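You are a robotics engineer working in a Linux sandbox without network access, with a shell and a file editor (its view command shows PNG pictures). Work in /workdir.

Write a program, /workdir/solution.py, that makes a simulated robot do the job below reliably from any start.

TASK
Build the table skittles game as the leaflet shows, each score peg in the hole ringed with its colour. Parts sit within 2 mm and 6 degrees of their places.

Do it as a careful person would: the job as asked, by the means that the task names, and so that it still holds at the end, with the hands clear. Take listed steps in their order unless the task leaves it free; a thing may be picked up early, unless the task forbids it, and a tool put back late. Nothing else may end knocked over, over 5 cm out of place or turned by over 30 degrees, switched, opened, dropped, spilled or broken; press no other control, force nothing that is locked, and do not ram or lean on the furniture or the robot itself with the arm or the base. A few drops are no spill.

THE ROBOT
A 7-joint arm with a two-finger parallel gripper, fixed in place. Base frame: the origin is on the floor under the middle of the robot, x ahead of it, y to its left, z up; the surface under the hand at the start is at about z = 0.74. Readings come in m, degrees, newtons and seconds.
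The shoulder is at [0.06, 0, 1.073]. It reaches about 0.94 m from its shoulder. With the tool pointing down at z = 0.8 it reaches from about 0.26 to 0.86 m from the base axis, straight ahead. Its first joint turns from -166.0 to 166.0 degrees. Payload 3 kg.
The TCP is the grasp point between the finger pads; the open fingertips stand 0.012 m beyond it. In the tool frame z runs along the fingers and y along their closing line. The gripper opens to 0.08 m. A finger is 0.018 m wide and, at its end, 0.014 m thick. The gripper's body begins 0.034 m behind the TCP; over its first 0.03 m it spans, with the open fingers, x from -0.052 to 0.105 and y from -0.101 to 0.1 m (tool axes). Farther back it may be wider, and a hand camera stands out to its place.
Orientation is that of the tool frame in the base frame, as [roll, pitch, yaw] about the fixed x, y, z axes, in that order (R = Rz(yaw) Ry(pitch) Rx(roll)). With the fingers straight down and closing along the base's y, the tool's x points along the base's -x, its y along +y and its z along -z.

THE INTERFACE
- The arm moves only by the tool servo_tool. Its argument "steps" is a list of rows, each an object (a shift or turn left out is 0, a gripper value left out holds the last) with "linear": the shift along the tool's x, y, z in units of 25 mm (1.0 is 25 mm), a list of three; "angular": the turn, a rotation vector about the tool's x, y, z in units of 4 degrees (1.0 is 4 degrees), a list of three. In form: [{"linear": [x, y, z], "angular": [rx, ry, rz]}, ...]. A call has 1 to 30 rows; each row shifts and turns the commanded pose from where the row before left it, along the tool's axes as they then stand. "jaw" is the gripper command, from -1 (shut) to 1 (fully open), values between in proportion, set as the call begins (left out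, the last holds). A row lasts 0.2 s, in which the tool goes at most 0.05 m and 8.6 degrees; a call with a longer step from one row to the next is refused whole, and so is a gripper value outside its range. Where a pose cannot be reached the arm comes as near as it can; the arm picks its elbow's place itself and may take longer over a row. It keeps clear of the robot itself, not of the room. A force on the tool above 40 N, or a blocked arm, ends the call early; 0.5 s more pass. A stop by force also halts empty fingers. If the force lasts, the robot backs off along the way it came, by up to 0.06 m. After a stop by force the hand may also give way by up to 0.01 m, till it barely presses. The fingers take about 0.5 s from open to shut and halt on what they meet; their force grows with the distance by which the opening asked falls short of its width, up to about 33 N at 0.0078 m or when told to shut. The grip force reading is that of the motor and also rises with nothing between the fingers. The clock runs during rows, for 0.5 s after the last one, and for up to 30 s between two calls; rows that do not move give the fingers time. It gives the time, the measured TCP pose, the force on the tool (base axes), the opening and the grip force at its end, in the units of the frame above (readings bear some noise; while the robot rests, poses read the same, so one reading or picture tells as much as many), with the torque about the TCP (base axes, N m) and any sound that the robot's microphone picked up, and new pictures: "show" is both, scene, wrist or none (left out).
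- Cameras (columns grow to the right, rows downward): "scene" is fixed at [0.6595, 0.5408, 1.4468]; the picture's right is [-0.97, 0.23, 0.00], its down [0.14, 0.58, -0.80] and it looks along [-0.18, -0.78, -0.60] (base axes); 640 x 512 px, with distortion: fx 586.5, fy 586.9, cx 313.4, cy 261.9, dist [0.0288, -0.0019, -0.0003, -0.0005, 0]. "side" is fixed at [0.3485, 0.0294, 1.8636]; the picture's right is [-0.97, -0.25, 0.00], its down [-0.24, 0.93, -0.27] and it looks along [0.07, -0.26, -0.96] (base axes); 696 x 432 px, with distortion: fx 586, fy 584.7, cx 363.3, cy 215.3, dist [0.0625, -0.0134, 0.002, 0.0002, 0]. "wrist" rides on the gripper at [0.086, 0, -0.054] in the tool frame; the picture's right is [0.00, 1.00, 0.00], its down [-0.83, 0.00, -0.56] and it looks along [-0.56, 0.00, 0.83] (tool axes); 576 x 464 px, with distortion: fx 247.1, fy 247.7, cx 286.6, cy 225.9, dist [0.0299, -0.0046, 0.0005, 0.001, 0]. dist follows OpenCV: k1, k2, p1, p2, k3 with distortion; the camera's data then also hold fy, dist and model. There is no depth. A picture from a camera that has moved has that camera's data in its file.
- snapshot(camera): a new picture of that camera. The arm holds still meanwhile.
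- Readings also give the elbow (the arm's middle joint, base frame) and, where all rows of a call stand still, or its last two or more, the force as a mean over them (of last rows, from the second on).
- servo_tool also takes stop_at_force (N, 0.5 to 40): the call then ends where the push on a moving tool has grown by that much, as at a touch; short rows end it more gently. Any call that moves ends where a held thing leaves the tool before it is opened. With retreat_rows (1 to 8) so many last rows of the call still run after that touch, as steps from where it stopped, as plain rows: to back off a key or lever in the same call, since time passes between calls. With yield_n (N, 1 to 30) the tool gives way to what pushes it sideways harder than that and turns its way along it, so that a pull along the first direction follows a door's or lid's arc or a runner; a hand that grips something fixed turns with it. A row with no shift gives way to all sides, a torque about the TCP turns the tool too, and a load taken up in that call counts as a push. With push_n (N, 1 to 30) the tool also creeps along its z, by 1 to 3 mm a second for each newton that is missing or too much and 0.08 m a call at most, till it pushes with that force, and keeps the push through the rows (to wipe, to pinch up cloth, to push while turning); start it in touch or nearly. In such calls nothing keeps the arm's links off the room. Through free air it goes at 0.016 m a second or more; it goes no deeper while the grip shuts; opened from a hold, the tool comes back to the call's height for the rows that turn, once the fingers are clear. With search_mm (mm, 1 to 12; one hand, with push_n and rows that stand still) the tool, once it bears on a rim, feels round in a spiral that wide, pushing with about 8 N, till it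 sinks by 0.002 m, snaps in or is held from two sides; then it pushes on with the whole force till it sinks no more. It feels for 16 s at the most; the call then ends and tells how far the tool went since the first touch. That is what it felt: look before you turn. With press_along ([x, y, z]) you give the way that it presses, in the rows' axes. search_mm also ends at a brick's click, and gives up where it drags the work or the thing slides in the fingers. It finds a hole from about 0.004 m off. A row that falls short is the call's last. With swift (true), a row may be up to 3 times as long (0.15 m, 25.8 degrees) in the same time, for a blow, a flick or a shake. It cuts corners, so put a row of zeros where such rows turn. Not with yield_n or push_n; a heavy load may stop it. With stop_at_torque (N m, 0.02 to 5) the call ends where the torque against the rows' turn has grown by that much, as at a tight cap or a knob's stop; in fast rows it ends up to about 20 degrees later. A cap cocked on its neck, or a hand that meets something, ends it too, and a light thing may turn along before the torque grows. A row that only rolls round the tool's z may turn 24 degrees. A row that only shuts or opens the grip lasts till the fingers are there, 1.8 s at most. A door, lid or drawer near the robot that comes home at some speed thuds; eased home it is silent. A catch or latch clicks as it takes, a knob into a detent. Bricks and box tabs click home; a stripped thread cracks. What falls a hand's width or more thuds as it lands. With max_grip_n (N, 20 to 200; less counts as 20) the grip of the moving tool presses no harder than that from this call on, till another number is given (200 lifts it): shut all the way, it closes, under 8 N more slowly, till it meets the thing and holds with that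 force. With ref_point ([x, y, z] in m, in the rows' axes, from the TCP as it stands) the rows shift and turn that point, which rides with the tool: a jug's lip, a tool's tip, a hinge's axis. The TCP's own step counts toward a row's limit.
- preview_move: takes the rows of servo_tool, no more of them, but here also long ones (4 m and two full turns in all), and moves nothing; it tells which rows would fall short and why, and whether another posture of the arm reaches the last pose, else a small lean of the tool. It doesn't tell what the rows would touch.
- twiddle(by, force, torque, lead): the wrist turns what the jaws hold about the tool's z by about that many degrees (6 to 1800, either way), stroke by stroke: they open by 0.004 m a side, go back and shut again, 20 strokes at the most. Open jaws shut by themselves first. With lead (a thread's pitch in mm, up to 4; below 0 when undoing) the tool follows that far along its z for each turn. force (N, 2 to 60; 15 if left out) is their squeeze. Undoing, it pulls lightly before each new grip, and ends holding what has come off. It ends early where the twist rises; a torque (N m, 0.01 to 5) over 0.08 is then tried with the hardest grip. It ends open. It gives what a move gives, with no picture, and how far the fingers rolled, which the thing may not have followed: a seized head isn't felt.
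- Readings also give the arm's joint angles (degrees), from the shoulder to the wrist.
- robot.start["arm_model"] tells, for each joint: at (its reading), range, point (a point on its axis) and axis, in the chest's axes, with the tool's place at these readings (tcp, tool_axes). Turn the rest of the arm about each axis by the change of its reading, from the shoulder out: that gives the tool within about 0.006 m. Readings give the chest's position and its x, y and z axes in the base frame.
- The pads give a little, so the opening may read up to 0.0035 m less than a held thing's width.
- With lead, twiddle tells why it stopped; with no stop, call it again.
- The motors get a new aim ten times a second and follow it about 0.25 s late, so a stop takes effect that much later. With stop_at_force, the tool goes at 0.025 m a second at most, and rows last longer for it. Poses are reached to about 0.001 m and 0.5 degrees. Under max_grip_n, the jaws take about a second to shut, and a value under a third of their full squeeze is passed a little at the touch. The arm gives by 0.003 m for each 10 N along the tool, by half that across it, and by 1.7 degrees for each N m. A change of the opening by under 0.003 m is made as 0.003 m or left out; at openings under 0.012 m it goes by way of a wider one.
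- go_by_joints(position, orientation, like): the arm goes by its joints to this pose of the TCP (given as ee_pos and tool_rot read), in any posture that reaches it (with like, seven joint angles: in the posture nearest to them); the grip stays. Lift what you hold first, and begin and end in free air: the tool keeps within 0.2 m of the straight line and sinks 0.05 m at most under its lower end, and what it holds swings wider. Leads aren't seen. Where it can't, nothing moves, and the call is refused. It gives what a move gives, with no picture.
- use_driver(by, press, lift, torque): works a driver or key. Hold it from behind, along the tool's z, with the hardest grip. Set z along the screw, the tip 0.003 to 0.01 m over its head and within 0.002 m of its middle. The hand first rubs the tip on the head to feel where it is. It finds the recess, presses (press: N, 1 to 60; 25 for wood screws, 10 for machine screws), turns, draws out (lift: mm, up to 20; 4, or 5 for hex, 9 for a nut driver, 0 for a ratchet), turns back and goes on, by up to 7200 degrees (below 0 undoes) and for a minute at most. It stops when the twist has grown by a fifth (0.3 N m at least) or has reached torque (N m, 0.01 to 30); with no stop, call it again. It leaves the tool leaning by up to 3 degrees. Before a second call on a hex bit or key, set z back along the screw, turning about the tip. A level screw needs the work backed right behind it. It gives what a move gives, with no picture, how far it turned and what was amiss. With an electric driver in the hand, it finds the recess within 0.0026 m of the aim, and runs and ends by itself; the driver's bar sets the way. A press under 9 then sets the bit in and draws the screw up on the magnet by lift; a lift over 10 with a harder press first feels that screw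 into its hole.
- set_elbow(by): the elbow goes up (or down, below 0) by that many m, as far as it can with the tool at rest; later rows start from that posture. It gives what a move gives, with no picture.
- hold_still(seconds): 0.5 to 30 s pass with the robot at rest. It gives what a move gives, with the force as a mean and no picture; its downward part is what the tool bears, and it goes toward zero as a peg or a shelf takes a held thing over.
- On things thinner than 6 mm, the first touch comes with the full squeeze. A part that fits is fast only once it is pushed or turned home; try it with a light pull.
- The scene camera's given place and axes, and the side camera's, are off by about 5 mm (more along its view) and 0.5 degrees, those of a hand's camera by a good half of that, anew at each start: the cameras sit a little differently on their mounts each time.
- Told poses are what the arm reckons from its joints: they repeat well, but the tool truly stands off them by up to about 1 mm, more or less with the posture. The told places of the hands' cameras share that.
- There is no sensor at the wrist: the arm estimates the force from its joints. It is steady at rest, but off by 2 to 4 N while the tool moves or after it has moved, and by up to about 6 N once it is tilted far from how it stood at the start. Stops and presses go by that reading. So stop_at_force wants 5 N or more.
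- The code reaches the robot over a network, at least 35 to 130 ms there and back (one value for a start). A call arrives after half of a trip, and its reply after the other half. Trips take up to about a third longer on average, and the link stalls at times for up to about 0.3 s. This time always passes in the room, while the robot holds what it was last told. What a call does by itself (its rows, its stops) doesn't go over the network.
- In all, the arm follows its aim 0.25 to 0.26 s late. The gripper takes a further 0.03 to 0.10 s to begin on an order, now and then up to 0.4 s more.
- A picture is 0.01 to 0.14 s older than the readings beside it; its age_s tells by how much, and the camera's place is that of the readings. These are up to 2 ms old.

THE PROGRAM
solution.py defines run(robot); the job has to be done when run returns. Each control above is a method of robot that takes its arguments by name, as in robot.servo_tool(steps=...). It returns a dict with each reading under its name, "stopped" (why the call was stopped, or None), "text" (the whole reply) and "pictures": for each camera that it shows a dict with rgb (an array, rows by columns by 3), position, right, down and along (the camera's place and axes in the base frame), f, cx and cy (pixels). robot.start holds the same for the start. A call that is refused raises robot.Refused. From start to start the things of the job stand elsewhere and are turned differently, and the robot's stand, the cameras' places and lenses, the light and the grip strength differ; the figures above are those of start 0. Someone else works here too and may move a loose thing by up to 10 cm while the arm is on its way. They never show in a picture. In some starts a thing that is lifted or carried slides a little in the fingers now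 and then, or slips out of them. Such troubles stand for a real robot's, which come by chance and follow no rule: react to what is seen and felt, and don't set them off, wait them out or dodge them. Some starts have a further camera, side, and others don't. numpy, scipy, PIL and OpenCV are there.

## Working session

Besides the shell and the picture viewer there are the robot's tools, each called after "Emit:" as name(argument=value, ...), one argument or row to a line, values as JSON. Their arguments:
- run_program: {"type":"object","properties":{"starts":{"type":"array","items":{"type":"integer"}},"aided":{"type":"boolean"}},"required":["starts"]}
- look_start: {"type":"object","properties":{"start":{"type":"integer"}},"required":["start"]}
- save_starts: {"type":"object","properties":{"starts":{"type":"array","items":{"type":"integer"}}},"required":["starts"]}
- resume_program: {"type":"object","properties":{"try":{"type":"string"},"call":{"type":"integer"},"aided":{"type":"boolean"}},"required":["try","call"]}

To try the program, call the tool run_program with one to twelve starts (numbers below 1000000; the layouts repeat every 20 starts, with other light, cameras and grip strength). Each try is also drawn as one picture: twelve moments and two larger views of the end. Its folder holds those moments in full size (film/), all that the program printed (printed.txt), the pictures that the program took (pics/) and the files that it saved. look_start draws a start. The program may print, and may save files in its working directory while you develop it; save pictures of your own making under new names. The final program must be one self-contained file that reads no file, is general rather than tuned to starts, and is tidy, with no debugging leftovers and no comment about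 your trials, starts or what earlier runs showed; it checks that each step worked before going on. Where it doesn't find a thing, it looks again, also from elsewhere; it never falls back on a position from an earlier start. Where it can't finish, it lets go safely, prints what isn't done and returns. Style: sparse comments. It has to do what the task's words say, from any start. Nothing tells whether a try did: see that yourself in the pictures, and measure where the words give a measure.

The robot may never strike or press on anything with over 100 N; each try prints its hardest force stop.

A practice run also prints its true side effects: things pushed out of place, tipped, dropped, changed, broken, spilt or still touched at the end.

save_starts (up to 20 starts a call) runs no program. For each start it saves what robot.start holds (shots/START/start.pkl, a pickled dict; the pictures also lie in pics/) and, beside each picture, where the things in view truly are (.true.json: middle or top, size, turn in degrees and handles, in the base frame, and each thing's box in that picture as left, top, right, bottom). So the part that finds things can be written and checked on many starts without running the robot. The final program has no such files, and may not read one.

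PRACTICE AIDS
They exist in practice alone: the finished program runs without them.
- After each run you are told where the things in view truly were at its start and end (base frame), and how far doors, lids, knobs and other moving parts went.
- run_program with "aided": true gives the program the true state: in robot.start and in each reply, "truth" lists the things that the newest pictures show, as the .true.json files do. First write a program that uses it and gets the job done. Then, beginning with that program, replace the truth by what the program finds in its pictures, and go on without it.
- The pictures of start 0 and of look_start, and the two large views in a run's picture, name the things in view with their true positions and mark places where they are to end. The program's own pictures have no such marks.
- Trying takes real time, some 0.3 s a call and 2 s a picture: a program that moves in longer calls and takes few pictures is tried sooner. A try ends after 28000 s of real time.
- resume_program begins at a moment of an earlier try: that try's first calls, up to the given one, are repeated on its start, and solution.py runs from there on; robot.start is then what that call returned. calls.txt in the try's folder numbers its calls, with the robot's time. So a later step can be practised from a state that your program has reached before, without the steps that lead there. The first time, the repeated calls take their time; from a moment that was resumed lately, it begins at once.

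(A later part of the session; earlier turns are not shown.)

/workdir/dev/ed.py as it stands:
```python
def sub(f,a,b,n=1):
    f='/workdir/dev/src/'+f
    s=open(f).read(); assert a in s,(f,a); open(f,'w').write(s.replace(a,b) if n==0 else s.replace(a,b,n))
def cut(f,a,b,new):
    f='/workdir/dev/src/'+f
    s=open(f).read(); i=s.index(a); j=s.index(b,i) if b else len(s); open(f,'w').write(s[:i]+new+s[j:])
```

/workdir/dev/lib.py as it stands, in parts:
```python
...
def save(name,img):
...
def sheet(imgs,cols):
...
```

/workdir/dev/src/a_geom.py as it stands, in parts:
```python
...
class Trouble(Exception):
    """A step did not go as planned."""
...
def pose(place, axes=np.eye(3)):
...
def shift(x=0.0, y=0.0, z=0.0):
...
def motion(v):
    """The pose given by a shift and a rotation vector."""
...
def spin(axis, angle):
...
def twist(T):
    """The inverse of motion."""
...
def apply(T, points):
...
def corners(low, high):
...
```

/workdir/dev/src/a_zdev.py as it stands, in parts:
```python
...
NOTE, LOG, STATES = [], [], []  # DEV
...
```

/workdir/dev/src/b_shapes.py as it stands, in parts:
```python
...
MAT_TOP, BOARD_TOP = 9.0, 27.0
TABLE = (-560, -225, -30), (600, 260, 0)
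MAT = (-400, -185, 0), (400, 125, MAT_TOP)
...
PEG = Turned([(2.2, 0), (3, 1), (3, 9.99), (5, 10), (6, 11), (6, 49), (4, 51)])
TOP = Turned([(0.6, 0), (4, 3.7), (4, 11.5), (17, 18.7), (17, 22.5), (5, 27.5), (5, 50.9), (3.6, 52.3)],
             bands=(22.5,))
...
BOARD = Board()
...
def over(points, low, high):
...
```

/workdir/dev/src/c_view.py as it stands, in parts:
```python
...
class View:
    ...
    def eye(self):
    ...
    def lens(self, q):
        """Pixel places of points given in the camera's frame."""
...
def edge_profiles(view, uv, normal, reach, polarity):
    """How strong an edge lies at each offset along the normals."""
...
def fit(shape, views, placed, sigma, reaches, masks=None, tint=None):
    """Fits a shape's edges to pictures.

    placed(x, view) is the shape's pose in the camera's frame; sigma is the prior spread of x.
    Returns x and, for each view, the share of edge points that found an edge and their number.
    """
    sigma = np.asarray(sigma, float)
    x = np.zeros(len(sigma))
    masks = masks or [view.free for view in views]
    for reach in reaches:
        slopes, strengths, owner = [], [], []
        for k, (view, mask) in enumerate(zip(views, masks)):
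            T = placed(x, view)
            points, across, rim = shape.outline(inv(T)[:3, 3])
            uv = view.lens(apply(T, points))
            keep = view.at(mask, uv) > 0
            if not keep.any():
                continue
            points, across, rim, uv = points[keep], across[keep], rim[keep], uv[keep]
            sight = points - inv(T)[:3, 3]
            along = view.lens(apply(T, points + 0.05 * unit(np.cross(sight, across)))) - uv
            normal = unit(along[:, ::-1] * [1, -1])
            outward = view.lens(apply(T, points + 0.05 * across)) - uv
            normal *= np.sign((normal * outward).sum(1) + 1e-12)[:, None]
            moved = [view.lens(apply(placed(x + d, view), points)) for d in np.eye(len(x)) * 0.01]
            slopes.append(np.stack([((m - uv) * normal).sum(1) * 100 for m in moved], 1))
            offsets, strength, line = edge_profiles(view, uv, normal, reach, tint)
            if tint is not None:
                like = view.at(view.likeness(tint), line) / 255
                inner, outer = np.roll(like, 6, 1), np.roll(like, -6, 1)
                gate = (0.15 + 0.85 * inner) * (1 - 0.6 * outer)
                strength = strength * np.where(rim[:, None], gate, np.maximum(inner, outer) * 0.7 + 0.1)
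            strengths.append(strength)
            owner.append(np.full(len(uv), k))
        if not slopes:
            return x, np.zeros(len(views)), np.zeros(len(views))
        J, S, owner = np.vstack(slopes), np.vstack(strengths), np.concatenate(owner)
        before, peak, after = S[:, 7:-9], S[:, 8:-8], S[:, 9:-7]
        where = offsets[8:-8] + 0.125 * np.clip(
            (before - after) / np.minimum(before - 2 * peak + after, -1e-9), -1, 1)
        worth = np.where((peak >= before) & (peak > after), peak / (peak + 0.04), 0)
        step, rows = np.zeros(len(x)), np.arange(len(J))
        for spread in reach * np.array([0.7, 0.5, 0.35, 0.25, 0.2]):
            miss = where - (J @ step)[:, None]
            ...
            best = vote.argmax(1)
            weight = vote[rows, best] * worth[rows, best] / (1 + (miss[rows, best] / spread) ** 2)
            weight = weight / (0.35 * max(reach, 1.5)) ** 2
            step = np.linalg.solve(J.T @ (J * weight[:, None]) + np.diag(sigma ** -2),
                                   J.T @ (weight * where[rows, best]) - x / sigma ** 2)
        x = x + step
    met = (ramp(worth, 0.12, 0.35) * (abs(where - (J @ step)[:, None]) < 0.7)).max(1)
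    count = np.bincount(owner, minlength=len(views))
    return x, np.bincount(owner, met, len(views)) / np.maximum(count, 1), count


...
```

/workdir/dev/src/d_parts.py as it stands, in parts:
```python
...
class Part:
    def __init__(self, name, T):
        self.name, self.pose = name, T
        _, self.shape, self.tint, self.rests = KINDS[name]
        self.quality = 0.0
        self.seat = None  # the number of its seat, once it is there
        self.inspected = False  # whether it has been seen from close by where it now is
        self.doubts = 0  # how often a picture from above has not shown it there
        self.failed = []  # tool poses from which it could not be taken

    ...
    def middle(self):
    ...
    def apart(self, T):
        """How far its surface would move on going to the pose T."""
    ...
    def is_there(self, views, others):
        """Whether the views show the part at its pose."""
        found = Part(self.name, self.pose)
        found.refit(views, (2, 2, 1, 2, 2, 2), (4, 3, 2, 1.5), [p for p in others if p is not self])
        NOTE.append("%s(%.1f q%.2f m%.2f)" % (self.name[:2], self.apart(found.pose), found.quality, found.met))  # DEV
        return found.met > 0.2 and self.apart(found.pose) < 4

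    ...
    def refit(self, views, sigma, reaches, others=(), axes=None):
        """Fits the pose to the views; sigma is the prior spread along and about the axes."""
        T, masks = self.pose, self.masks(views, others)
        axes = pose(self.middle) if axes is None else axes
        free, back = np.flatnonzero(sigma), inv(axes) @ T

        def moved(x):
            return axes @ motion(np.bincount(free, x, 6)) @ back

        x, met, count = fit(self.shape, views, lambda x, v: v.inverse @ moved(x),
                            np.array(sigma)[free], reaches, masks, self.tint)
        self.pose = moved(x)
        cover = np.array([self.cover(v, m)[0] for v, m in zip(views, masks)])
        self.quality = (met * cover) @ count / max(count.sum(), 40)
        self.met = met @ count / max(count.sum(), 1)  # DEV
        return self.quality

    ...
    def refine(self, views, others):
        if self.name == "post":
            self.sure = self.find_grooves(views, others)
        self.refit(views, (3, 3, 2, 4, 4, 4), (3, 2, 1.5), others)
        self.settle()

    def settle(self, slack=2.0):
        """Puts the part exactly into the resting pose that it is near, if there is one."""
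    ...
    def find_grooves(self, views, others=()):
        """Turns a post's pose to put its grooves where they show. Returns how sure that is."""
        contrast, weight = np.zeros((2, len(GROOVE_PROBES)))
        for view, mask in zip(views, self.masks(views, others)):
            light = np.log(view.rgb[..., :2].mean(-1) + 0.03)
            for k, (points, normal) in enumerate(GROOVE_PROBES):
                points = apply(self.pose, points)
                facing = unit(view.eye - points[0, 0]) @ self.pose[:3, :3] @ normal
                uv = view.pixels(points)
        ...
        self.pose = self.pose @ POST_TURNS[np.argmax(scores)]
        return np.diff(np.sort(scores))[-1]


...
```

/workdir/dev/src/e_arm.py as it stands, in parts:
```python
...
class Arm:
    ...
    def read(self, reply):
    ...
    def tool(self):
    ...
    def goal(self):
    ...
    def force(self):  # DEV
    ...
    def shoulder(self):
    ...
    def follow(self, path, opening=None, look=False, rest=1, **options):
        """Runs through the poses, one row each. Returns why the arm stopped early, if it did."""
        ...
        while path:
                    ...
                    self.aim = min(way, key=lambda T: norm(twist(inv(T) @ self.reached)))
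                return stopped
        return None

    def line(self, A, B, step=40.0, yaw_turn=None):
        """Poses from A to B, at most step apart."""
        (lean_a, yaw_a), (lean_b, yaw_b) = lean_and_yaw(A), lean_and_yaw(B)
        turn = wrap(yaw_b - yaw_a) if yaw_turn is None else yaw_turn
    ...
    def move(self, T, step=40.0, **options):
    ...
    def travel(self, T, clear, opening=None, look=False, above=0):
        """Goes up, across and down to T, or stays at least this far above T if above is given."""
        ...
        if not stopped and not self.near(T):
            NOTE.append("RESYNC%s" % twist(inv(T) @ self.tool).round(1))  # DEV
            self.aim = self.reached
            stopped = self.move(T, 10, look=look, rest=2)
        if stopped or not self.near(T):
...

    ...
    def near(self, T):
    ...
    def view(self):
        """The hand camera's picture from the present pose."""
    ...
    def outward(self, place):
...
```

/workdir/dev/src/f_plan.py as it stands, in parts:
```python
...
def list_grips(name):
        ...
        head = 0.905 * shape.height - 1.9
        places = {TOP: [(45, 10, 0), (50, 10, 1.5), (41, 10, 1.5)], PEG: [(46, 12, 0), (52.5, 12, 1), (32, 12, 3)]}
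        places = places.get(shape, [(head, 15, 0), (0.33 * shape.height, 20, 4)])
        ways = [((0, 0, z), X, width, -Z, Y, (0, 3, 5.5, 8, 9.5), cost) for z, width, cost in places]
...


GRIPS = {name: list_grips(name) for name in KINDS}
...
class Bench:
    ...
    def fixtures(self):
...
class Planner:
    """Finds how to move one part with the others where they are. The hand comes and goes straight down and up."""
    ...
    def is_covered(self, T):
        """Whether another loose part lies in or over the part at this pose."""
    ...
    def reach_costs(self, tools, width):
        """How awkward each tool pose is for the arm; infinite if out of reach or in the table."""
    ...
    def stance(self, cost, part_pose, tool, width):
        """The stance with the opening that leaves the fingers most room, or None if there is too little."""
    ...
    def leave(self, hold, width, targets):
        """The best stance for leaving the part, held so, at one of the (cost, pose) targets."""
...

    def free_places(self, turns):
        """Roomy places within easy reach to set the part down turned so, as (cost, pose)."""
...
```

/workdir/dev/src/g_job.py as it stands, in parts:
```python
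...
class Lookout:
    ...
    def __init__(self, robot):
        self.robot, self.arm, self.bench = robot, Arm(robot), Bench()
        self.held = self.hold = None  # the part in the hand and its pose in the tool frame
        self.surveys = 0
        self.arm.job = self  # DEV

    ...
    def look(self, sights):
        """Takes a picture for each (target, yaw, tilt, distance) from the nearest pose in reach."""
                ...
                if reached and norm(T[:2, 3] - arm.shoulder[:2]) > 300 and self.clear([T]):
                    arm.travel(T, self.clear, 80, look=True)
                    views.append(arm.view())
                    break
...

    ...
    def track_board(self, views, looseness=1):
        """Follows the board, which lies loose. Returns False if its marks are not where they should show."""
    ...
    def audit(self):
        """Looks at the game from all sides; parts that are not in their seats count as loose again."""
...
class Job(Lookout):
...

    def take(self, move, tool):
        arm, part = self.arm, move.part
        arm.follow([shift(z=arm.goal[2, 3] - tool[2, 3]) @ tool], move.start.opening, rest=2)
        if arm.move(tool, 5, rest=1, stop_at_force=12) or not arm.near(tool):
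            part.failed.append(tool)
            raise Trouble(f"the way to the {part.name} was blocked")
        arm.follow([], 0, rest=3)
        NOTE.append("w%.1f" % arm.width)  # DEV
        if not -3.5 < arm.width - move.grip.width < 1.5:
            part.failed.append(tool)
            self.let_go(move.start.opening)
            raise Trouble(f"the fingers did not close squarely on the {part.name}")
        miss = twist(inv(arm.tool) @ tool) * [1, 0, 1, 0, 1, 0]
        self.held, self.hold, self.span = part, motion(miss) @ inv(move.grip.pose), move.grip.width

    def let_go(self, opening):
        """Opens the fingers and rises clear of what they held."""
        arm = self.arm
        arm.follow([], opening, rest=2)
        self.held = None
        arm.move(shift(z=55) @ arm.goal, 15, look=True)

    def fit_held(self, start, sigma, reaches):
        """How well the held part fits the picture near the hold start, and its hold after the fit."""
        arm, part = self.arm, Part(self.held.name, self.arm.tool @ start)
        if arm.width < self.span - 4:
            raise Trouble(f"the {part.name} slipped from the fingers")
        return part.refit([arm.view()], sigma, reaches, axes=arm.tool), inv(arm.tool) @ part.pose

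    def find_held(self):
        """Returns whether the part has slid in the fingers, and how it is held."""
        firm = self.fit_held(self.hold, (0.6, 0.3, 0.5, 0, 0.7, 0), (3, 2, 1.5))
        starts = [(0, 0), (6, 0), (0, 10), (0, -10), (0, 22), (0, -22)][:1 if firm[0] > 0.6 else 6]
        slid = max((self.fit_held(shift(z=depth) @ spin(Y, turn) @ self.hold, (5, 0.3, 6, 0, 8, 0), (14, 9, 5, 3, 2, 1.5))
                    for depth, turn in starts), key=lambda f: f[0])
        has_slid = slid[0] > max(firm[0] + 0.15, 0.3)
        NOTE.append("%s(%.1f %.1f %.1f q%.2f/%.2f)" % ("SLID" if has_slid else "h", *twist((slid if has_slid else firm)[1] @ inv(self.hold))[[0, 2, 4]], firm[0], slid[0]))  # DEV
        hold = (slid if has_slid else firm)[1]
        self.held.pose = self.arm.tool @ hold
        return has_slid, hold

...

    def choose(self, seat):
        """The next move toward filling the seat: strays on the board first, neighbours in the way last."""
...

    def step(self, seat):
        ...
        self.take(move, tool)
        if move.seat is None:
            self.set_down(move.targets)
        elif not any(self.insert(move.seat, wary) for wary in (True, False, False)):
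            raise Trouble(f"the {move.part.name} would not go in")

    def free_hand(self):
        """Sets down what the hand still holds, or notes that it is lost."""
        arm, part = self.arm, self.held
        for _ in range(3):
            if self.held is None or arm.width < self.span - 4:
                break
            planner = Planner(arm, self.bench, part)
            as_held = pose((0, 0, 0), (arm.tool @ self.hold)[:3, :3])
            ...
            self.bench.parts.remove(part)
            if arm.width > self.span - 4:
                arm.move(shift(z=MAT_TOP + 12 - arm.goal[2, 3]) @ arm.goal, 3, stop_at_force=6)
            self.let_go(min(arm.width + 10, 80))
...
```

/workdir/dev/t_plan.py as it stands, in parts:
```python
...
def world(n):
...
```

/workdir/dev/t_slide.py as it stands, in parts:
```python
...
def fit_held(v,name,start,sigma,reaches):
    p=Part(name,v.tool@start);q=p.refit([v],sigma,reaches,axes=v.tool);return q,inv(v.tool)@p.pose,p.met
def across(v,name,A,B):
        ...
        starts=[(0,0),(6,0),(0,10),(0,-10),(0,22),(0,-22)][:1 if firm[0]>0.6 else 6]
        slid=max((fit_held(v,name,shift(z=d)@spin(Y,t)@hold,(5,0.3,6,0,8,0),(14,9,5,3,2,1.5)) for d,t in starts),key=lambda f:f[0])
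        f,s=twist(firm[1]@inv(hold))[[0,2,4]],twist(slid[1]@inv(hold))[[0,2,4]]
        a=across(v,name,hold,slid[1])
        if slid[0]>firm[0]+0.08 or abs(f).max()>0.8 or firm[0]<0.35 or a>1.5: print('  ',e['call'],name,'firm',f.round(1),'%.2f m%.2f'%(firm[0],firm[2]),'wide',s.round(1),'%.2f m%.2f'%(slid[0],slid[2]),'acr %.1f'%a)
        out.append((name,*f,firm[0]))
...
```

View /workdir/v/a.png

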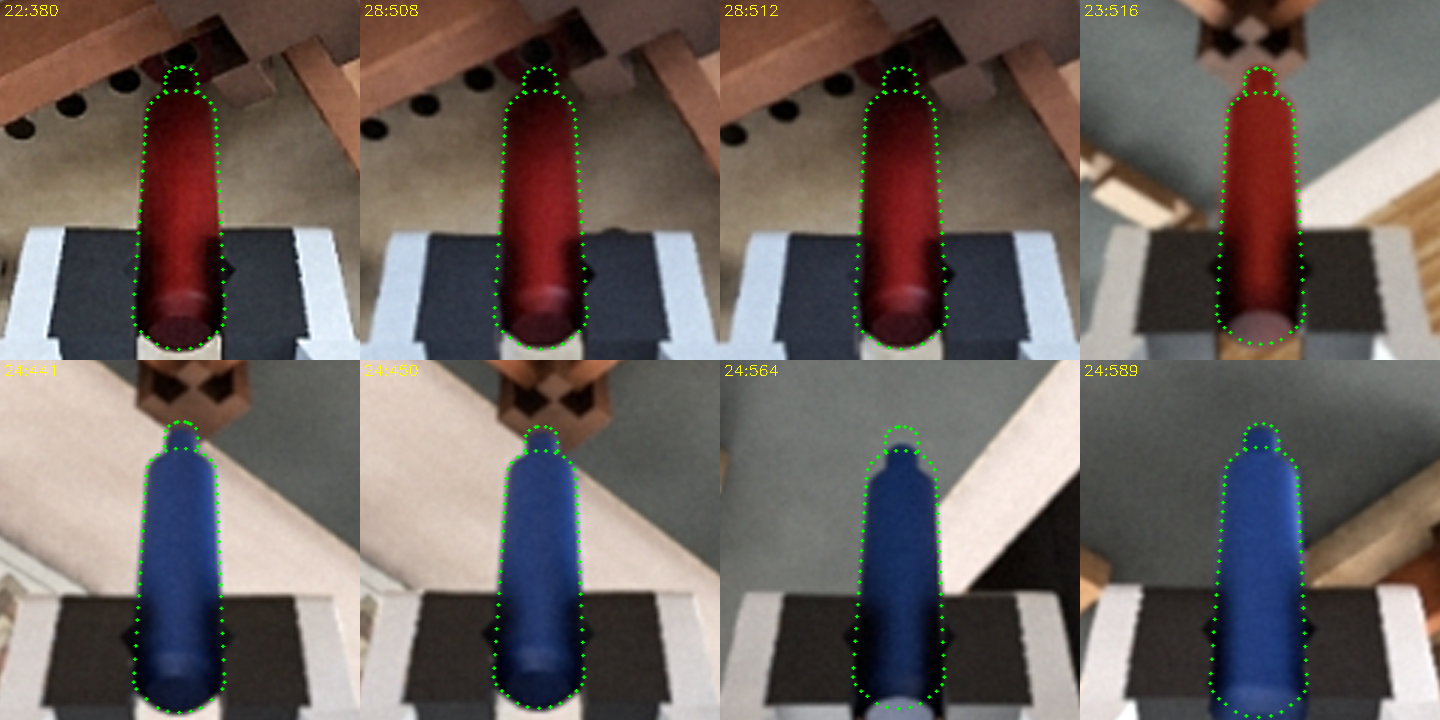

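```bash
cd /workdir; sed -i 's/(5,0.3,6,0,8,0)/(0.7,0.3,6,0,8,0)/; s/if slid\[0\]>firm\[0\]+0.08 or abs(f).max()>0.8 or firm\[0\]<0.35 or a>1.5:/if slid[0]>firm[0]+0.08:/' dev/t_slide.py; sed -i '/for n in KINDS/,$d' dev/t_slide.py; python3 dev/t_slide.py 016_start25 016_start26 > /tmp/a.txt & python3 dev/t_slide.py 016_start22 016_start23 016_start24 016_start28 > /tmp/b.txt; wait; cat /tmp/a.txt /tmp/b.txt
```

```text
016_start25
   200 short rail firm [-0.   0.  -0.1] 0.54 m0.76 wide [0.8 1.1 1.4] 0.67 m0.91 acr 3.2
   360 skittle firm [-0.1 -0.1  0. ] 0.25 m0.46 wide [-0.1 -0.1  7.8] 0.33 m0.62 acr 5.3
016_start26
   336 short rail firm [-0.2 -0.4  0.1] 0.59 m0.86 wide [-0.  -0.9 -8.5] 0.72 m0.94 acr 16.7
   352 short rail firm [-0.2 -0.3  0.6] 0.43 m0.60 wide [ 0.9 -2.3 -0.2] 0.63 m0.88 acr 2.2
   395 skittle firm [ 0.  -0.1  0.1] 0.27 m0.34 wide [-0.4 -0.2 -3.2] 0.45 m0.54 acr 2.8
   406 skittle firm [ 0.1  0.1 -0. ] 0.42 m0.49 wide [0.2 0.4 2.3] 0.62 m0.73 acr 2.1
   467 skittle firm [-0.   0.2 -0.1] 0.28 m0.38 wide [-0.5  0.1 -3.9] 0.78 m1.00 acr 3.1
   479 skittle firm [-0.1  0.  -0.1] 0.32 m0.51 wide [-0.  -0.1 -2.6] 0.49 m0.81 acr 2.0
   486 skittle firm [ 0.   0.1 -0.1] 0.13 m0.16 wide [ 0.  -0.1 -5.7] 0.90 m1.00 acr 4.2
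   542 skittle firm [-0.3 -0.1 -0.2] 0.32 m0.42 wide [ 0.   0.2 -4.1] 0.69 m0.87 acr 2.9
   578 skittle firm [-0.2 -0.3  0. ] 0.66 m0.76 wide [ 0.1 -0.6 -0.1] 0.77 m0.88 acr 0.7
   610 skittle firm [ 0.1  0.3 -0.1] 0.38 m0.44 wide [-0.1  0.7  3. ] 0.57 m0.66 acr 2.5
   622 skittle firm [-0.3 -0.2 -0.2] 0.37 m0.46 wide [ 0.  -0.5 -3.9] 0.66 m0.82 acr 3.0
   633 skittle firm [0.7 0.5 0.5] 0.51 m0.57 wide [-0.1  1.   3.9] 0.82 m0.92 acr 3.2
   663 skittle firm [0.5 0.3 0.5] 0.41 m0.49 wide [-0.1  3.5 -1.3] 0.72 m0.84 acr 3.1
   664 skittle firm [0.4 0.2 0.4] 0.30 m0.52 wide [ 0.1  3.4 -1.3] 0.49 m0.79 acr 3.1
   671 skittle firm [ 0.   0.1 -0.1] 0.33 m0.41 wide [-0.5  0.3 -4.4] 0.66 m0.79 acr 3.6
   683 skittle firm [-0.1 -0.1 -0.1] 0.29 m0.35 wide [ 0.1 -1.2 -1.3] 0.62 m0.75 acr 1.7
016_start22
   111 post firm [-0.  -0.   0.3] 0.42 m0.70 wide [-0.6  0.4  1. ] 0.50 m0.84 acr 0.4
   194 short rail firm [-0.  -0.1 -0.3] 0.39 m0.57 wide [ 0.5 -1.4 -9.5] 0.68 m0.96 acr 13.3
   380 red peg firm [ 0.1 -0.1  0.2] 0.51 m0.62 wide [-0.6  5.6 -5.5] 0.72 m0.84 acr 4.3
016_start23
   350 skittle firm [-0.9 -0.5 -1. ] 0.44 m0.66 wide [-0.2 -1.  -2.4] 0.62 m0.93 acr 2.6
   351 skittle firm [-0.3 -0.3  0.1] 0.18 m0.22 wide [-0.1  3.1 -0.5] 0.46 m0.58 acr 2.8
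   359 skittle firm [-0.4 -0.4 -0. ] 0.26 m0.48 wide [-0.1 -1.  -3. ] 0.48 m0.88 acr 2.8
   396 skittle firm [0.2 0.3 0.1] 0.49 m0.79 wide [ 0.1  1.3 -0.7] 0.58 m0.93 acr 1.2
   397 skittle firm [0.1 0.1 0.1] 0.36 m0.64 wide [ 0.   1.3 -0.9] 0.45 m0.76 acr 1.2
   404 skittle firm [-0.4 -0.4 -0.2] 0.33 m0.60 wide [ 0.1 -0.9 -3.6] 0.45 m0.80 acr 3.3
   405 skittle firm [-0.2 -0.3 -0.1] 0.29 m0.51 wide [ 0.  -0.9 -4. ] 0.41 m0.79 acr 3.6
   412 skittle firm [-0.4 -0.5 -0.1] 0.28 m0.46 wide [-0.1 -0.7 -5.6] 0.61 m0.88 acr 4.8
   516 red peg firm [ 0.  0. -0.] 0.68 m0.79 wide [ 0.1  4.7 -3.9] 0.87 m0.93 acr 3.7
016_start24
   441 blue peg firm [-0.   0.1 -0.2] 0.65 m0.79 wide [ 0.   0.4 -2.4] 0.77 m0.88 acr 1.6
   450 blue peg firm [-0.  -0.  -0.1] 0.67 m0.81 wide [ 0.   0.2 -1.8] 0.79 m0.89 acr 1.2
   564 blue peg firm [0.2 0.2 0.1] 0.39 m0.48 wide [-0.6  2.7 -5.7] 0.91 m0.93 acr 3.4
   589 blue peg firm [-0.2 -0.2 -0.2] 0.76 m0.78 wide [-0.  -4.2  3.5] 0.91 m0.92 acr 3.6
016_start28
   189 short rail firm [ 0.2 -0.1  0.2] 0.52 m0.76 wide [ 1.1 -0.4  0. ] 0.61 m0.90 acr 1.1
   508 red peg firm [-0.  -0.   0.1] 0.60 m0.75 wide [-0.7  6.3 -6. ] 0.71 m0.81 acr 4.9
   512 red peg firm [-0. -0.  0.] 0.57 m0.72 wide [  0.1   0.8 -12.9] 0.66 m0.70 acr 9.2
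```

```bash
cd /workdir; cat > /tmp/e2.py <<'EOF'
exec(open('/workdir/dev/ed.py').read())
sub('c_view.py','''    sigma = np.asarray(sigma, float)
    x = np.zeros(len(sigma))
''','''    # A last unknown is by how many pixels light and shade make the shape seem swollen.
    sigma = np.r_[sigma, 0.5]
    x = np.zeros(len(sigma))
''')
sub('c_view.py','''            T = placed(x, view)
''','''            T = placed(x[:-1], view)
''')
sub('c_view.py','''            moved = [view.lens(apply(placed(x + d, view), points)) for d in np.eye(len(x)) * 0.01]
            slopes.append(np.stack([((m - uv) * normal).sum(1) * 100 for m in moved], 1))
            offsets, strength, line = edge_profiles(view, uv, normal, reach, tint)
''','''            moved = [view.lens(apply(placed(x[:-1] + d, view), points)) for d in np.eye(len(x) - 1) * 0.01]
            slopes.append(np.stack([((m - uv) * normal).sum(1) * 100 for m in moved] + [np.ones(len(uv))], 1))
            offsets, strength, line = edge_profiles(view, uv + normal * x[-1], normal, reach, tint)
''')
sub('c_view.py','''            return x, np.zeros(len(views)), np.zeros(len(views))''','''            return x[:-1], np.zeros(len(views)), np.zeros(len(views))''')
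sub('c_view.py','''    return x, np.bincount(owner, met''','''    fit.swell = x[-1]  # DEV
    return x[:-1], np.bincount(owner, met''')
EOF
python3 /tmp/e2.py; sed -i "s/return q,inv(v.tool)@p.pose,p.met/return q,inv(v.tool)@p.pose,p.met,fit.swell/; s/'acr %.1f'%a)/'acr %.1f'%a,'sw %.2f %.2f'%(firm[3],slid[3]))/" dev/t_slide.py;  python3 dev/t_slide.py 016_start25 016_start26 > /tmp/a.txt & python3 dev/t_slide.py 016_start22 016_start23 016_start24 016_start28 > /tmp/b.txt; wait; cat /tmp/a.txt /tmp/b.txt
```

```text
016_start25
   200 short rail firm [-0.  0. -0.] 0.54 m0.76 wide [0.7 1.3 1.2] 0.68 m0.91 acr 3.1 sw -0.07 0.17
   377 blue peg firm [0.3 0.2 0.2] 0.71 m0.81 wide [0.  0.3 1.1] 0.81 m0.93 acr 1.0 sw -0.04 -0.02
016_start26
   210 short rail firm [-0.1  0.1 -0.3] 0.48 m0.60 wide [ 0.   0.8 -1.7] 0.60 m0.75 acr 2.5 sw -0.44 -0.03
   395 skittle firm [ 0.  -0.1  0.1] 0.28 m0.35 wide [ 0.  -0.6 -3.2] 0.46 m0.56 acr 2.8 sw 0.09 -0.05
   406 skittle firm [ 0.1  0.1 -0.1] 0.43 m0.51 wide [0.2 0.4 2.7] 0.66 m0.78 acr 2.3 sw 0.28 -0.09
   467 skittle firm [-0.2 -0.  -0.2] 0.33 m0.44 wide [-0.5  0.1 -3.9] 0.78 m1.00 acr 3.1 sw -0.33 -0.02
   478 skittle firm [-0.5 -0.  -1.1] 0.68 m0.85 wide [-0.  -0.1 -2.4] 0.76 m0.95 acr 1.8 sw -0.34 -0.13
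   479 skittle firm [-0.1 -0.  -0.2] 0.38 m0.61 wide [ 0.1 -0.1 -2.7] 0.50 m0.82 acr 2.0 sw -0.28 -0.08
   486 skittle firm [-0.3  0.  -0.4] 0.31 m0.36 wide [-0.  -0.1 -5.6] 0.90 m1.00 acr 4.2 sw -0.76 -0.04
   542 skittle firm [-0.5 -0.3 -0.4] 0.43 m0.56 wide [-0.5  0.4 -3.7] 0.67 m0.85 acr 2.8 sw -0.27 -0.04
   610 skittle firm [ 0.1  0.2 -0.1] 0.37 m0.43 wide [0.  0.8 2.8] 0.56 m0.65 acr 2.5 sw -0.26 -0.03
   622 skittle firm [-0.3 -0.2 -0.2] 0.34 m0.43 wide [-0.  -0.6 -3.7] 0.66 m0.82 acr 3.0 sw -0.15 0.00
   633 skittle firm [0.7 0.5 0.4] 0.51 m0.57 wide [0.  1.1 3.8] 0.82 m0.92 acr 3.2 sw 0.00 -0.08
   663 skittle firm [0.7 0.5 0.6] 0.56 m0.67 wide [ 0.   3.5 -1.5] 0.71 m0.83 acr 3.2 sw -0.42 0.08
   664 skittle firm [0.4 0.2 0.4] 0.32 m0.57 wide [ 0.1  3.5 -1.4] 0.47 m0.76 acr 3.2 sw 0.08 0.07
   671 skittle firm [ 0.1  0.1 -0.1] 0.34 m0.43 wide [ 0.   0.  -4.7] 0.67 m0.81 acr 3.6 sw 0.15 0.06
   683 skittle firm [-0.5 -0.6 -0. ] 0.42 m0.51 wide [ 0.1 -1.2 -1.4] 0.60 m0.73 acr 1.8 sw 0.25 0.12
016_start22
   194 short rail firm [-0.1 -0.  -0.3] 0.41 m0.60 wide [ 0.5 -1.5 -9.4] 0.68 m0.96 acr 13.3 sw 0.26 -0.02
   380 red peg firm [-0.  -0.1  0.2] 0.55 m0.66 wide [-0.5  5.3 -4.5] 0.64 m0.73 acr 4.1 sw 0.09 -0.14
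   384 red peg firm [-0.2 -0.2 -0.1] 0.52 m0.62 wide [-0.6  5.5 -5.2] 0.74 m0.83 acr 4.2 sw -0.13 -0.14
016_start23
   351 skittle firm [-0.1 -0.2  0. ] 0.12 m0.15 wide [-0.1  3.2 -0.3] 0.48 m0.59 acr 2.8 sw 0.02 -0.18
   359 skittle firm [-0.5 -0.4 -0.2] 0.29 m0.52 wide [-0.  -1.1 -3. ] 0.50 m0.91 acr 2.7 sw -0.09 -0.03
   396 skittle firm [0.2 0.2 0.2] 0.50 m0.80 wide [-0.1  1.4 -0.8] 0.59 m0.95 acr 1.3 sw -0.17 0.06
   397 skittle firm [0.1 0.1 0.1] 0.36 m0.65 wide [ 0.1  1.4 -1. ] 0.45 m0.76 acr 1.3 sw -0.10 0.02
   404 skittle firm [-0.4 -0.3 -0.2] 0.33 m0.59 wide [ 0.1 -0.7 -4.4] 0.45 m0.77 acr 3.6 sw 0.10 0.19
   405 skittle firm [-0.2 -0.3 -0.1] 0.27 m0.48 wide [ 0.  -0.9 -4. ] 0.37 m0.72 acr 3.6 sw 0.33 0.04
   412 skittle firm [-0.4 -0.4 -0.1] 0.24 m0.39 wide [ 0.1 -0.8 -5.6] 0.57 m0.83 acr 4.8 sw -0.12 -0.10
   516 red peg firm [0. 0. 0.] 0.68 m0.79 wide [ 0.   4.5 -3.4] 0.82 m0.89 acr 3.5 sw -0.10 -0.20
016_start24
   441 blue peg firm [-0.   0.  -0.1] 0.65 m0.80 wide [-0.   0.6 -2.5] 0.77 m0.87 acr 1.6 sw -0.22 0.08
   450 blue peg firm [-0.   0.  -0.2] 0.69 m0.83 wide [ 0.   0.3 -1.7] 0.82 m0.93 acr 1.2 sw 0.11 0.17
   524 blue peg firm [ 0.   0.1 -0.1] 0.80 m0.88 wide [-0.1  1.6 -2. ] 0.90 m0.98 acr 0.9 sw -0.30 -0.09
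   564 blue peg firm [0.1 0.1 0.1] 0.39 m0.48 wide [-0.   2.  -5.7] 0.87 m0.89 acr 3.4 sw -0.22 0.01
   589 blue peg firm [-0.2 -0.2 -0.2] 0.72 m0.73 wide [-0.  -4.3  3.6] 0.89 m0.90 acr 3.6 sw 0.13 -0.04
016_start28
   189 short rail firm [ 0.2 -0.  -0.1] 0.51 m0.75 wide [0.7 1.8 1.3] 0.62 m0.86 acr 3.7 sw 0.21 0.37
   512 red peg firm [-0. -0.  0.] 0.58 m0.72 wide [-0.6  6.2 -5.7] 0.67 m0.77 acr 4.8 sw -0.07 -0.12
```

```bash
cd /workdir; cat > /tmp/e3.py <<'EOF'
exec(open('/workdir/dev/ed.py').read())
sub('e_arm.py','''                return stopped
        return None
''','''                return stopped
        if rest:
            # Reckoning the next rows from where the tool truly is cancels its standing error.
            self.aim = self.reached
        return None
''')
sub('e_arm.py','''            NOTE.append("RESYNC%s" % twist(inv(T) @ self.tool).round(1))  # DEV
            self.aim = self.reached
''','''            NOTE.append("RESYNC%s" % twist(inv(T) @ self.tool).round(1))  # DEV
''')
sub('f_plan.py','''        places = {TOP: [(45, 10, 0), (50, 10, 1.5), (41, 10, 1.5)], PEG: [(46, 12, 0), (52.5, 12, 1), (32, 12, 3)]}
''','''        places = {TOP: [(45, 10, 0), (50, 10, 1.5), (41, 10, 1.5), (20.6, 34, 5)],
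                  PEG: [(46, 12, 0), (52.5, 12, 1), (32, 12, 3)]}
''')
sub('f_plan.py','''    def free_places(self, turns):''','''    def bare_spot(self):
        """A nearby place on the mat with nothing around it."""
        x, y = np.meshgrid(np.arange(-350, 351, 20), np.arange(-135, 76, 15))
        places = np.c_[x.ravel(), y.ravel(), np.full(x.size, MAT_TOP)]
        places = places[~over(apply(inv(self.bench.board), places), BOARD.low, BOARD.high)]
        room = np.minimum(self.tree.query(places)[0], 60)
        return places[np.argmax(room - norm(places - self.arm.tool[:3, 3], axis=1) / 25)]

    def free_places(self, turns):''')
sub('g_job.py','''                    arm.travel(T, self.clear, 80, look=True)
''','''                    arm.travel(T, self.clear, None if self.held else 80, look=True)
''')
cut('g_job.py','''    def take(self, move, tool):''','''    def choose(self, seat):''','''    def take(self, move, tool):
        arm, part = self.arm, move.part
        arm.follow([shift(z=arm.goal[2, 3] - tool[2, 3]) @ tool], move.start.opening, rest=2)
        if not arm.move(shift(z=8) @ tool, 5, stop_at_force=10):
            arm.move(tool, 2, stop_at_force=10)
        NOTE.append("t%s" % twist(inv(tool) @ arm.tool)[:3].round(1))  # DEV
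        if not arm.near(tool):
            part.failed.append(tool)
            raise Trouble(f"the way to the {part.name} was blocked")
        arm.follow([], 0, rest=3)
        NOTE.append("w%.1f" % arm.width)  # DEV
        if not -3.5 < arm.width - move.grip.width < 1.5:
            part.failed.append(tool)
            self.let_go(move.start.opening)
            raise Trouble(f"the fingers did not close squarely on the {part.name}")
        miss = twist(inv(arm.tool) @ tool) * [1, 0, 1, 0, 1, 0]
        self.held, self.hold = part, motion(miss) @ inv(move.grip.pose)
        self.span, self.slant = move.grip.width, abs(tool[2, 0])

    def let_go(self, opening):
        """Opens the fingers and rises clear of what they held."""
        arm = self.arm
        arm.follow([], opening, rest=2)
        self.held = None
        arm.move(shift(z=55) @ arm.goal, 15, look=True)

    @property
    def is_holding(self):
        return self.held is not None and self.arm.width > self.span - 4

    def fit_held(self, start, sigma, reaches):
        """How well the held part fits the picture near the hold start, and its hold after the fit."""
        arm, part = self.arm, Part(self.held.name, self.arm.tool @ start)
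        return part.refit([arm.view()], sigma, reaches, axes=arm.tool), inv(arm.tool) @ part.pose

    def find_held(self, margin):
        """The hold, and another one if the picture shows by this margin that the part has slid."""
        if not self.is_holding:
            raise Trouble(f"the {self.held.name} slipped from the fingers")
        quality, hold = self.fit_held(self.hold, (0.6, 0.3, 0.5, 0, 0.7, 0), (3, 2, 1.5))
        # Between the pads it can slide downward and turn.
        self.slant = max(self.slant, abs(self.arm.tool[2, 0]))
        sigma = (0.7 + 5 * self.slant, 0.3, 6, 0, 8, 0)
        starts = [(0, 0), (6, 0), (0, 10), (0, -10), (0, 22), (0, -22)][:1 if quality > 0.6 else 6]
        better, slid = max((self.fit_held(shift(z=depth) @ spin(Y, turn) @ self.hold, sigma, (14, 9, 5, 3, 2, 1.5))
                            for depth, turn in starts), key=lambda f: f[0])
        has_slid = better > max(quality + margin, 0.3)
        NOTE.append("%s(%.1f %.1f %.1f q%.2f/%.2f)" % ("SLID" if has_slid else "h", *twist((slid if has_slid else hold) @ inv(self.hold))[[0, 2, 4]], quality, better))  # DEV
        return hold, slid if has_slid else None

    def measure_hold(self):
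        """Looks at the held part against the plain mat, where it shows best."""
        spot = Planner(self.arm, self.bench, self.held).bare_spot()
        self.look([(spot, self.arm.outward(spot), 34, 240)])
        NOTE.append("MAT")  # DEV
        slid = self.find_held(0.08)[1]
        if slid is not None:
            self.hold = slid

    def carry(self, targets, above):
        """Brings the held part to this height above the best of the targets; returns the stance and hold there."""
        arm = self.arm
        for measured in (False, True):
            end = Planner(arm, self.bench, self.held).leave(self.hold, self.span, targets)
            if end.tool is None:
                raise Trouble(f"there is no room to leave the {self.held.name} as it is held")
            arm.travel(end.tool, self.clear, look=True, above=above)
            hold, slid = self.find_held(0.15)
            if slid is None or measured:
                return end, hold
            self.measure_hold()

    def lower(self, home, hold, depth):
        """Lines the held part up just over its seat and lowers it till it bears. Returns what is left to go."""
        arm, foot = self.arm, apply(hold, self.held.shape.hulls[0])
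        for height in (4, 3, 2.4, 1.9, 1.5):
            stopped = arm.move(shift(z=depth + height) @ home, stop_at_force=8)
            NOTE.append("%.1f" % norm((apply(arm.tool, foot) - apply(home, foot))[:, :2], axis=1).max())  # DEV
            if stopped or norm((apply(arm.tool, foot) - apply(home, foot))[:, :2], axis=1).max() < 0.3:
                break
        arm.move(shift(z=-7) @ home, 2, rest=0, stop_at_force=8)
        NOTE.append("end%s F%.0f" % ((arm.tool[:3, 3] - home[:3, 3]).round(1), arm.force[2]))  # DEV
        if arm.tool[2, 3] > home[2, 3] + 1.5 and depth > 5 and self.is_holding:
            arm.follow([], rest=3, push_n=12, search_mm=2, press_along=(-arm.tool[2, :3]).tolist())
            NOTE.append("SEARCH%s" % (arm.tool[:3, 3] - home[:3, 3]).round(1))  # DEV
        return arm.tool[2, 3] - home[2, 3]

    def insert(self, seat, nudge):
        """Puts the held part into the seat, aiming off by nudge along the pads. Returns whether it went in."""
        arm, bench, part = self.arm, self.bench, self.held
        end, hold = self.carry([(0, bench.board @ seat.pose)], seat.depth + 20)
        place = inv(bench.board) @ end.part_pose
        if not self.track_board([arm.view()]) and not self.track_board([arm.view()], 4):
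            raise Trouble("the board is not where it was")
        entry = shift(z=seat.depth + 7) @ bench.board @ place @ inv(hold)
        path = [shift(z=arm.goal[2, 3] - entry[2, 3]) @ entry]
        if arm.follow(path + arm.line(path[0], entry, 5), look=True, stop_at_force=10):
            raise Trouble(f"something is in the way of the {seat.name}")
        self.track_board([arm.view()])
        left = self.lower(bench.board @ place @ inv(hold) @ shift(nudge), hold, seat.depth)
        if left > min(seat.depth / 2, 4) or not self.is_holding:
            return False
        arm.follow([arm.tool], rest=0)
        part.pose, part.seat = bench.board @ place, next((k for k, s in enumerate(bench.seats) if s is seat), None)
        self.let_go(end.opening)
        if not self.track_board([arm.view()]) and not self.track_board([arm.view()], 4) \\
                or not part.is_there([arm.view()], bench.parts):
            self.audit()
        return True

    def set_down(self, targets):
        """Leaves the held part at one of these free places, to be taken anew."""
        arm, part = self.arm, self.held
        end, hold = self.carry(targets, 20)
        home = end.part_pose @ inv(hold)
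        if not arm.move(shift(z=6) @ home, 5, stop_at_force=8):
            arm.move(shift(z=-7) @ home, 1.5, rest=0, stop_at_force=6)
        NOTE.append("down%.1f F%.0f" % (arm.tool[2, 3] - home[2, 3], arm.force[2]))  # DEV
        if arm.tool[2, 3] > home[2, 3] + 6 or not self.is_holding:
            raise Trouble(f"the {part.name} could not be set down")
        arm.follow([arm.tool], rest=0)
        part.pose = shift(z=home[2, 3] - arm.tool[2, 3]) @ arm.tool @ hold
        part.inspected, part.doubts, part.failed = False, 0, []
        part.settle()
        self.let_go(end.opening)

''')
sub('g_job.py','''        if move.seat is None:
            self.set_down(move.targets)
        elif not any(self.insert(move.seat, wary) for wary in (True, False, False)):
            raise Trouble(f"the {move.part.name} would not go in")
''','''        if move.seat is None:
            return self.set_down(move.targets)
        for nudge in (0, 0, 0.8, -0.8):
            if self.insert(move.seat, nudge):
                return
            self.measure_hold()
        raise Trouble(f"the {move.part.name} would not go in")
''')
sub('g_job.py','''            if self.held is None or arm.width < self.span - 4:
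                break
''','''            if not self.is_holding:
                break
''')
sub('g_job.py','''            if arm.width > self.span - 4:
                arm.move(shift(z=MAT_TOP''','''            if self.is_holding:
                arm.move(shift(z=MAT_TOP''')
sub('g_job.py','''        self.held = self.hold = None  # the part in the hand and its pose in the tool frame
''','''        self.held = self.hold = None  # the part in the hand and its pose in the tool frame
        self.span = self.slant = 0  # its width between the pads; how far the hand has leant with it
''')
sub('d_parts.py','''        self.met = met @ count / max(count.sum(), 1)  # DEV
''','''        self.met = met @ count / max(count.sum(), 1)
''')
sub('d_parts.py','''        self.quality = 0.0
''','''        self.met = self.quality = 0.0  # the share of its edges that a fit found; that times its colour's cover
''')
sub('d_parts.py','''            self.sure = self.find_grooves(views, others)
''','''            self.find_grooves(views, others)
''')
sub('d_parts.py','''        """Turns a post's pose to put its grooves where they show. Returns how sure that is."""''','''        """Turns a post's pose to put its grooves where they show."""''')
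sub('d_parts.py','''        return np.diff(np.sort(scores))[-1]
''','''        self.sure = np.diff(np.sort(scores))[-1]  # DEV
''')
sub('d_parts.py','''        NOTE.append("%s(%.1f q%.2f m%.2f)" % (self.name[:2], self.apart(found.pose), found.quality, found.met))  # DEV
''','''        NOTE.append("%s(%.1f q%.2f m%.2f)" % (self.name[:2], self.apart(found.pose), found.quality, found.met))  # DEV
''')
EOF
python3 /tmp/e3.py; dev/mk.sh; python3 dev/t_plan.py 1 15 19
```

```text
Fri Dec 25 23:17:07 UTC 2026
1 1 post [-341.   26.   33.] t0 p12 [ 0.  0. 36.] | L11 o36 c0 | L11 o36 c0 SEAT
1 2 post [-268.  104.   33.] t0 p12 [ 0.  0. 36.] | L12 o36 c0 | L11 o36 c0 SEAT
1 3 post [-353.  122.   33.] t0 p35 [ 0.  0. 44.] | L35 o36 c3 | L35 o36 c2 SEAT
1 7 short rail NO PLAN [(array([-429.,   35.,   19.]), 7)]
1 20s worst 6
15 2 post [-433. -147.   11.] t90 p90 [ 0.  3. 36.] | L0 o36 c1 | L0 o36 c12 [-448.  -89.] t90
15 2 post [-460. -110.   11.] t90 p45 [ 0.  6. 36.] | L45 o36 c5 | L45 o36 c10 [-220.  100.] t0
15 3 post NO PLAN [(array([-439.,  119.,   11.]), 90)]
15 5 long rail [-271. -150.   26.] t0 p12 [64.  0. 21.] | L12 o14 c8 | L11 o22 c0 SEAT
15 14 skittle [  56. -183.   40.] t0 p12 [ 0.  0. 54.] | L11 o29 c1 | L11 o29 c0 SEAT
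15 15 skittle [ 220. -179.   40.] t0 p25 [ 0.  0. 54.] | L24 o29 c1 | L24 o29 c1 SEAT
15 16 skittle [442. -73.   9.] t93 p90 [ 0.  6. 54.] | L3 o29 c2 | L3 o29 c10 [ 329. -110.] t93
15 16 skittle [ 360. -110.   18.] t93 p45 [ 0.  8. 54.] | L48 o29 c7 | L45 o29 c7 [ 380. -110.] t0
15 30s worst 6
19 2 post [-428.  -56.   11.] t89 p90 [-3.  0. 26.] | L0 o36 c2 | L0 o36 c11 [-448.  -44.] t90
19 2 post [-460.  -65.   11.] t90 p45 [-6.  0. 36.] | L45 o36 c5 | L45 o36 c10 [-300.  100.] t0
19 3 post [-448.   65.   11.] t90 p112 [-6.  0. 36.] | L21 o36 c3 | L21 o36 c12 [-348.  106.] t90
19 3 post [-360.   85.   20.] t90 p90 [-3.  0. 36.] | L0 o36 c2 | L0 o36 c11 [-319.   97.] t90
19 3 post [-340.   85.   20.] t90 p90 [-3.  0. 36.] | L0 o36 c1 | L0 o36 c11 [-319.   97.] t90
19 3 post [-340.   85.   20.] t90 p90 [-3.  0. 36.] | L0 o36 c1 | L0 o36 c11 [-319.   97.] t90
19 3 post [-340.   85.   20.] t90 p90 [-3.  0. 36.] | L0 o36 c1 | L0 o36 c11 [-319.   97.] t90
19 15 skittle [ 201. -181.   40.] t0 p12 [ 0.  0. 54.] | L11 o29 c1 | L11 o29 c0 SEAT
19 16 skittle [349. 187.   9.] t93 p90 [ 0.  6. 54.] | L3 o29 c2 | L3 o29 c9 [391. -65.] t93
19 16 skittle [360. -65.  18.] t93 p45 [ 0.  8. 54.] | L48 o29 c7 | L45 o29 c6 [380. -65.] t0
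19 46s worst 8
```

```bash
cd /workdir; cat > dev/t_why.py <<'EOF'
import sys
src=open('/workdir/dev/t_plan.py').read().split("if __name__")[0];exec(src)
def plot(arm,b,name='a',extra=()):
    im=np.full((640,1300,3),255,np.uint8);P=lambda p:np.round(np.c_[p[:,0]+650,330-p[:,1]]).astype(np.int32)
    for T,lo,hi in b.fixtures()+[(np.eye(4),*MAT),(np.eye(4),*TABLE)]: cv2.polylines(im,[cv2.convexHull(P(apply(T,corners(lo,hi))))],True,(120,120,120))
    for p in b.parts: cv2.fillPoly(im,[cv2.convexHull(P(p.skin))],(200,100,0) if p.tilt>1 else (0,0,200))
    for r in (300,500,700,800): cv2.circle(im,tuple(map(int,P(arm.shoulder[None])[0])),r,(0,200,0))
    return im
def why(arm,b,p):
    pl=Planner(arm,b,p);print(p.name,p.middle,p.pose[:3,:3].round(2).tolist(),'covered',pl.is_covered(p.pose),'dist',norm((p.middle-arm.shoulder)[:2]))
    ways=[(g,p.pose@S) for g in GRIPS[p.name] for S in p.shape.symmetries]
    tools=np.array([T@g.pose for g,T in ways]);c=pl.reach_costs(tools,ways[0][0].width)
    lean=np.degrees(np.arccos(np.clip(-tools[:,2,2],-1,1)))
    print('options',len(c),'lean ok',((lean<62)&(abs(tools[:,2,1])<.22)).sum(),'finite',np.isfinite(c).sum())
    rows=[]
    for k in np.flatnonzero(np.isfinite(c)):
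        st=pl.stance(c[k],ways[k][1],tools[k],ways[k][0].width)
        if st: rows.append((st.cost,ways[k][0].pitch,ways[k][0].pose[:3,3].round(),lean[k].round(),st.opening))
    for r in sorted(rows,key=lambda r:r[0])[:6]: print('  ',r)
    print('  stances',len(rows))
if __name__=='__main__':
    ims=[]
    for n,pos in ((1,(-429,35)),(15,(-439,119)),(19,(-448,65))):
        arm,b=world(n);ims.append(plot(arm,b)[:, :800]);p=min(b.parts,key=lambda p:norm(p.middle[:2]-pos));print(n,arm.shoulder);why(arm,b,p)
    save('a',cv2.resize(sheet(ims,2),None,fx=.8,fy=.8,interpolation=cv2.INTER_AREA))
EOF
python3 dev/t_why.py
```

```text
1 [ 249.6  -525.2   332.64]
short rail [-429.09   35.11   18.83] [[0.53, -0.84, -0.11], [0.85, 0.53, -0.01], [0.07, -0.09, 0.99]] covered False dist 880.0983692533439
options 1336 lean ok 162 finite 0
  stances 0
15 [ 199.62 -474.46  333.24]
post [-438.94  118.66   11.  ] [[0.0, 0.01, -1.0], [0.0, -1.0, -0.01], [-1.0, -0.0, -0.0]] covered False dist 871.5198741688839
options 620 lean ok 140 finite 0
  stances 0
19 [ 142.1  -492.78  333.76]
post [-447.82   65.2    11.  ] [[0.0, -0.29, -0.96], [0.0, -0.96, 0.29], [-1.0, -0.0, -0.0]] covered False dist 811.9950858620437
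options 620 lean ok 140 finite 3
   (np.float64(0.8421505376344034), 112, array([-6.,  0., 36.]), np.float64(22.0), 36)
   (np.float64(0.8421505376344034), 112, array([-6.,  0., 44.]), np.float64(22.0), 36)
   (np.float64(0.8421505376344034), 112, array([-6.,  0., 26.]), np.float64(22.0), 36)
  stances 3
```

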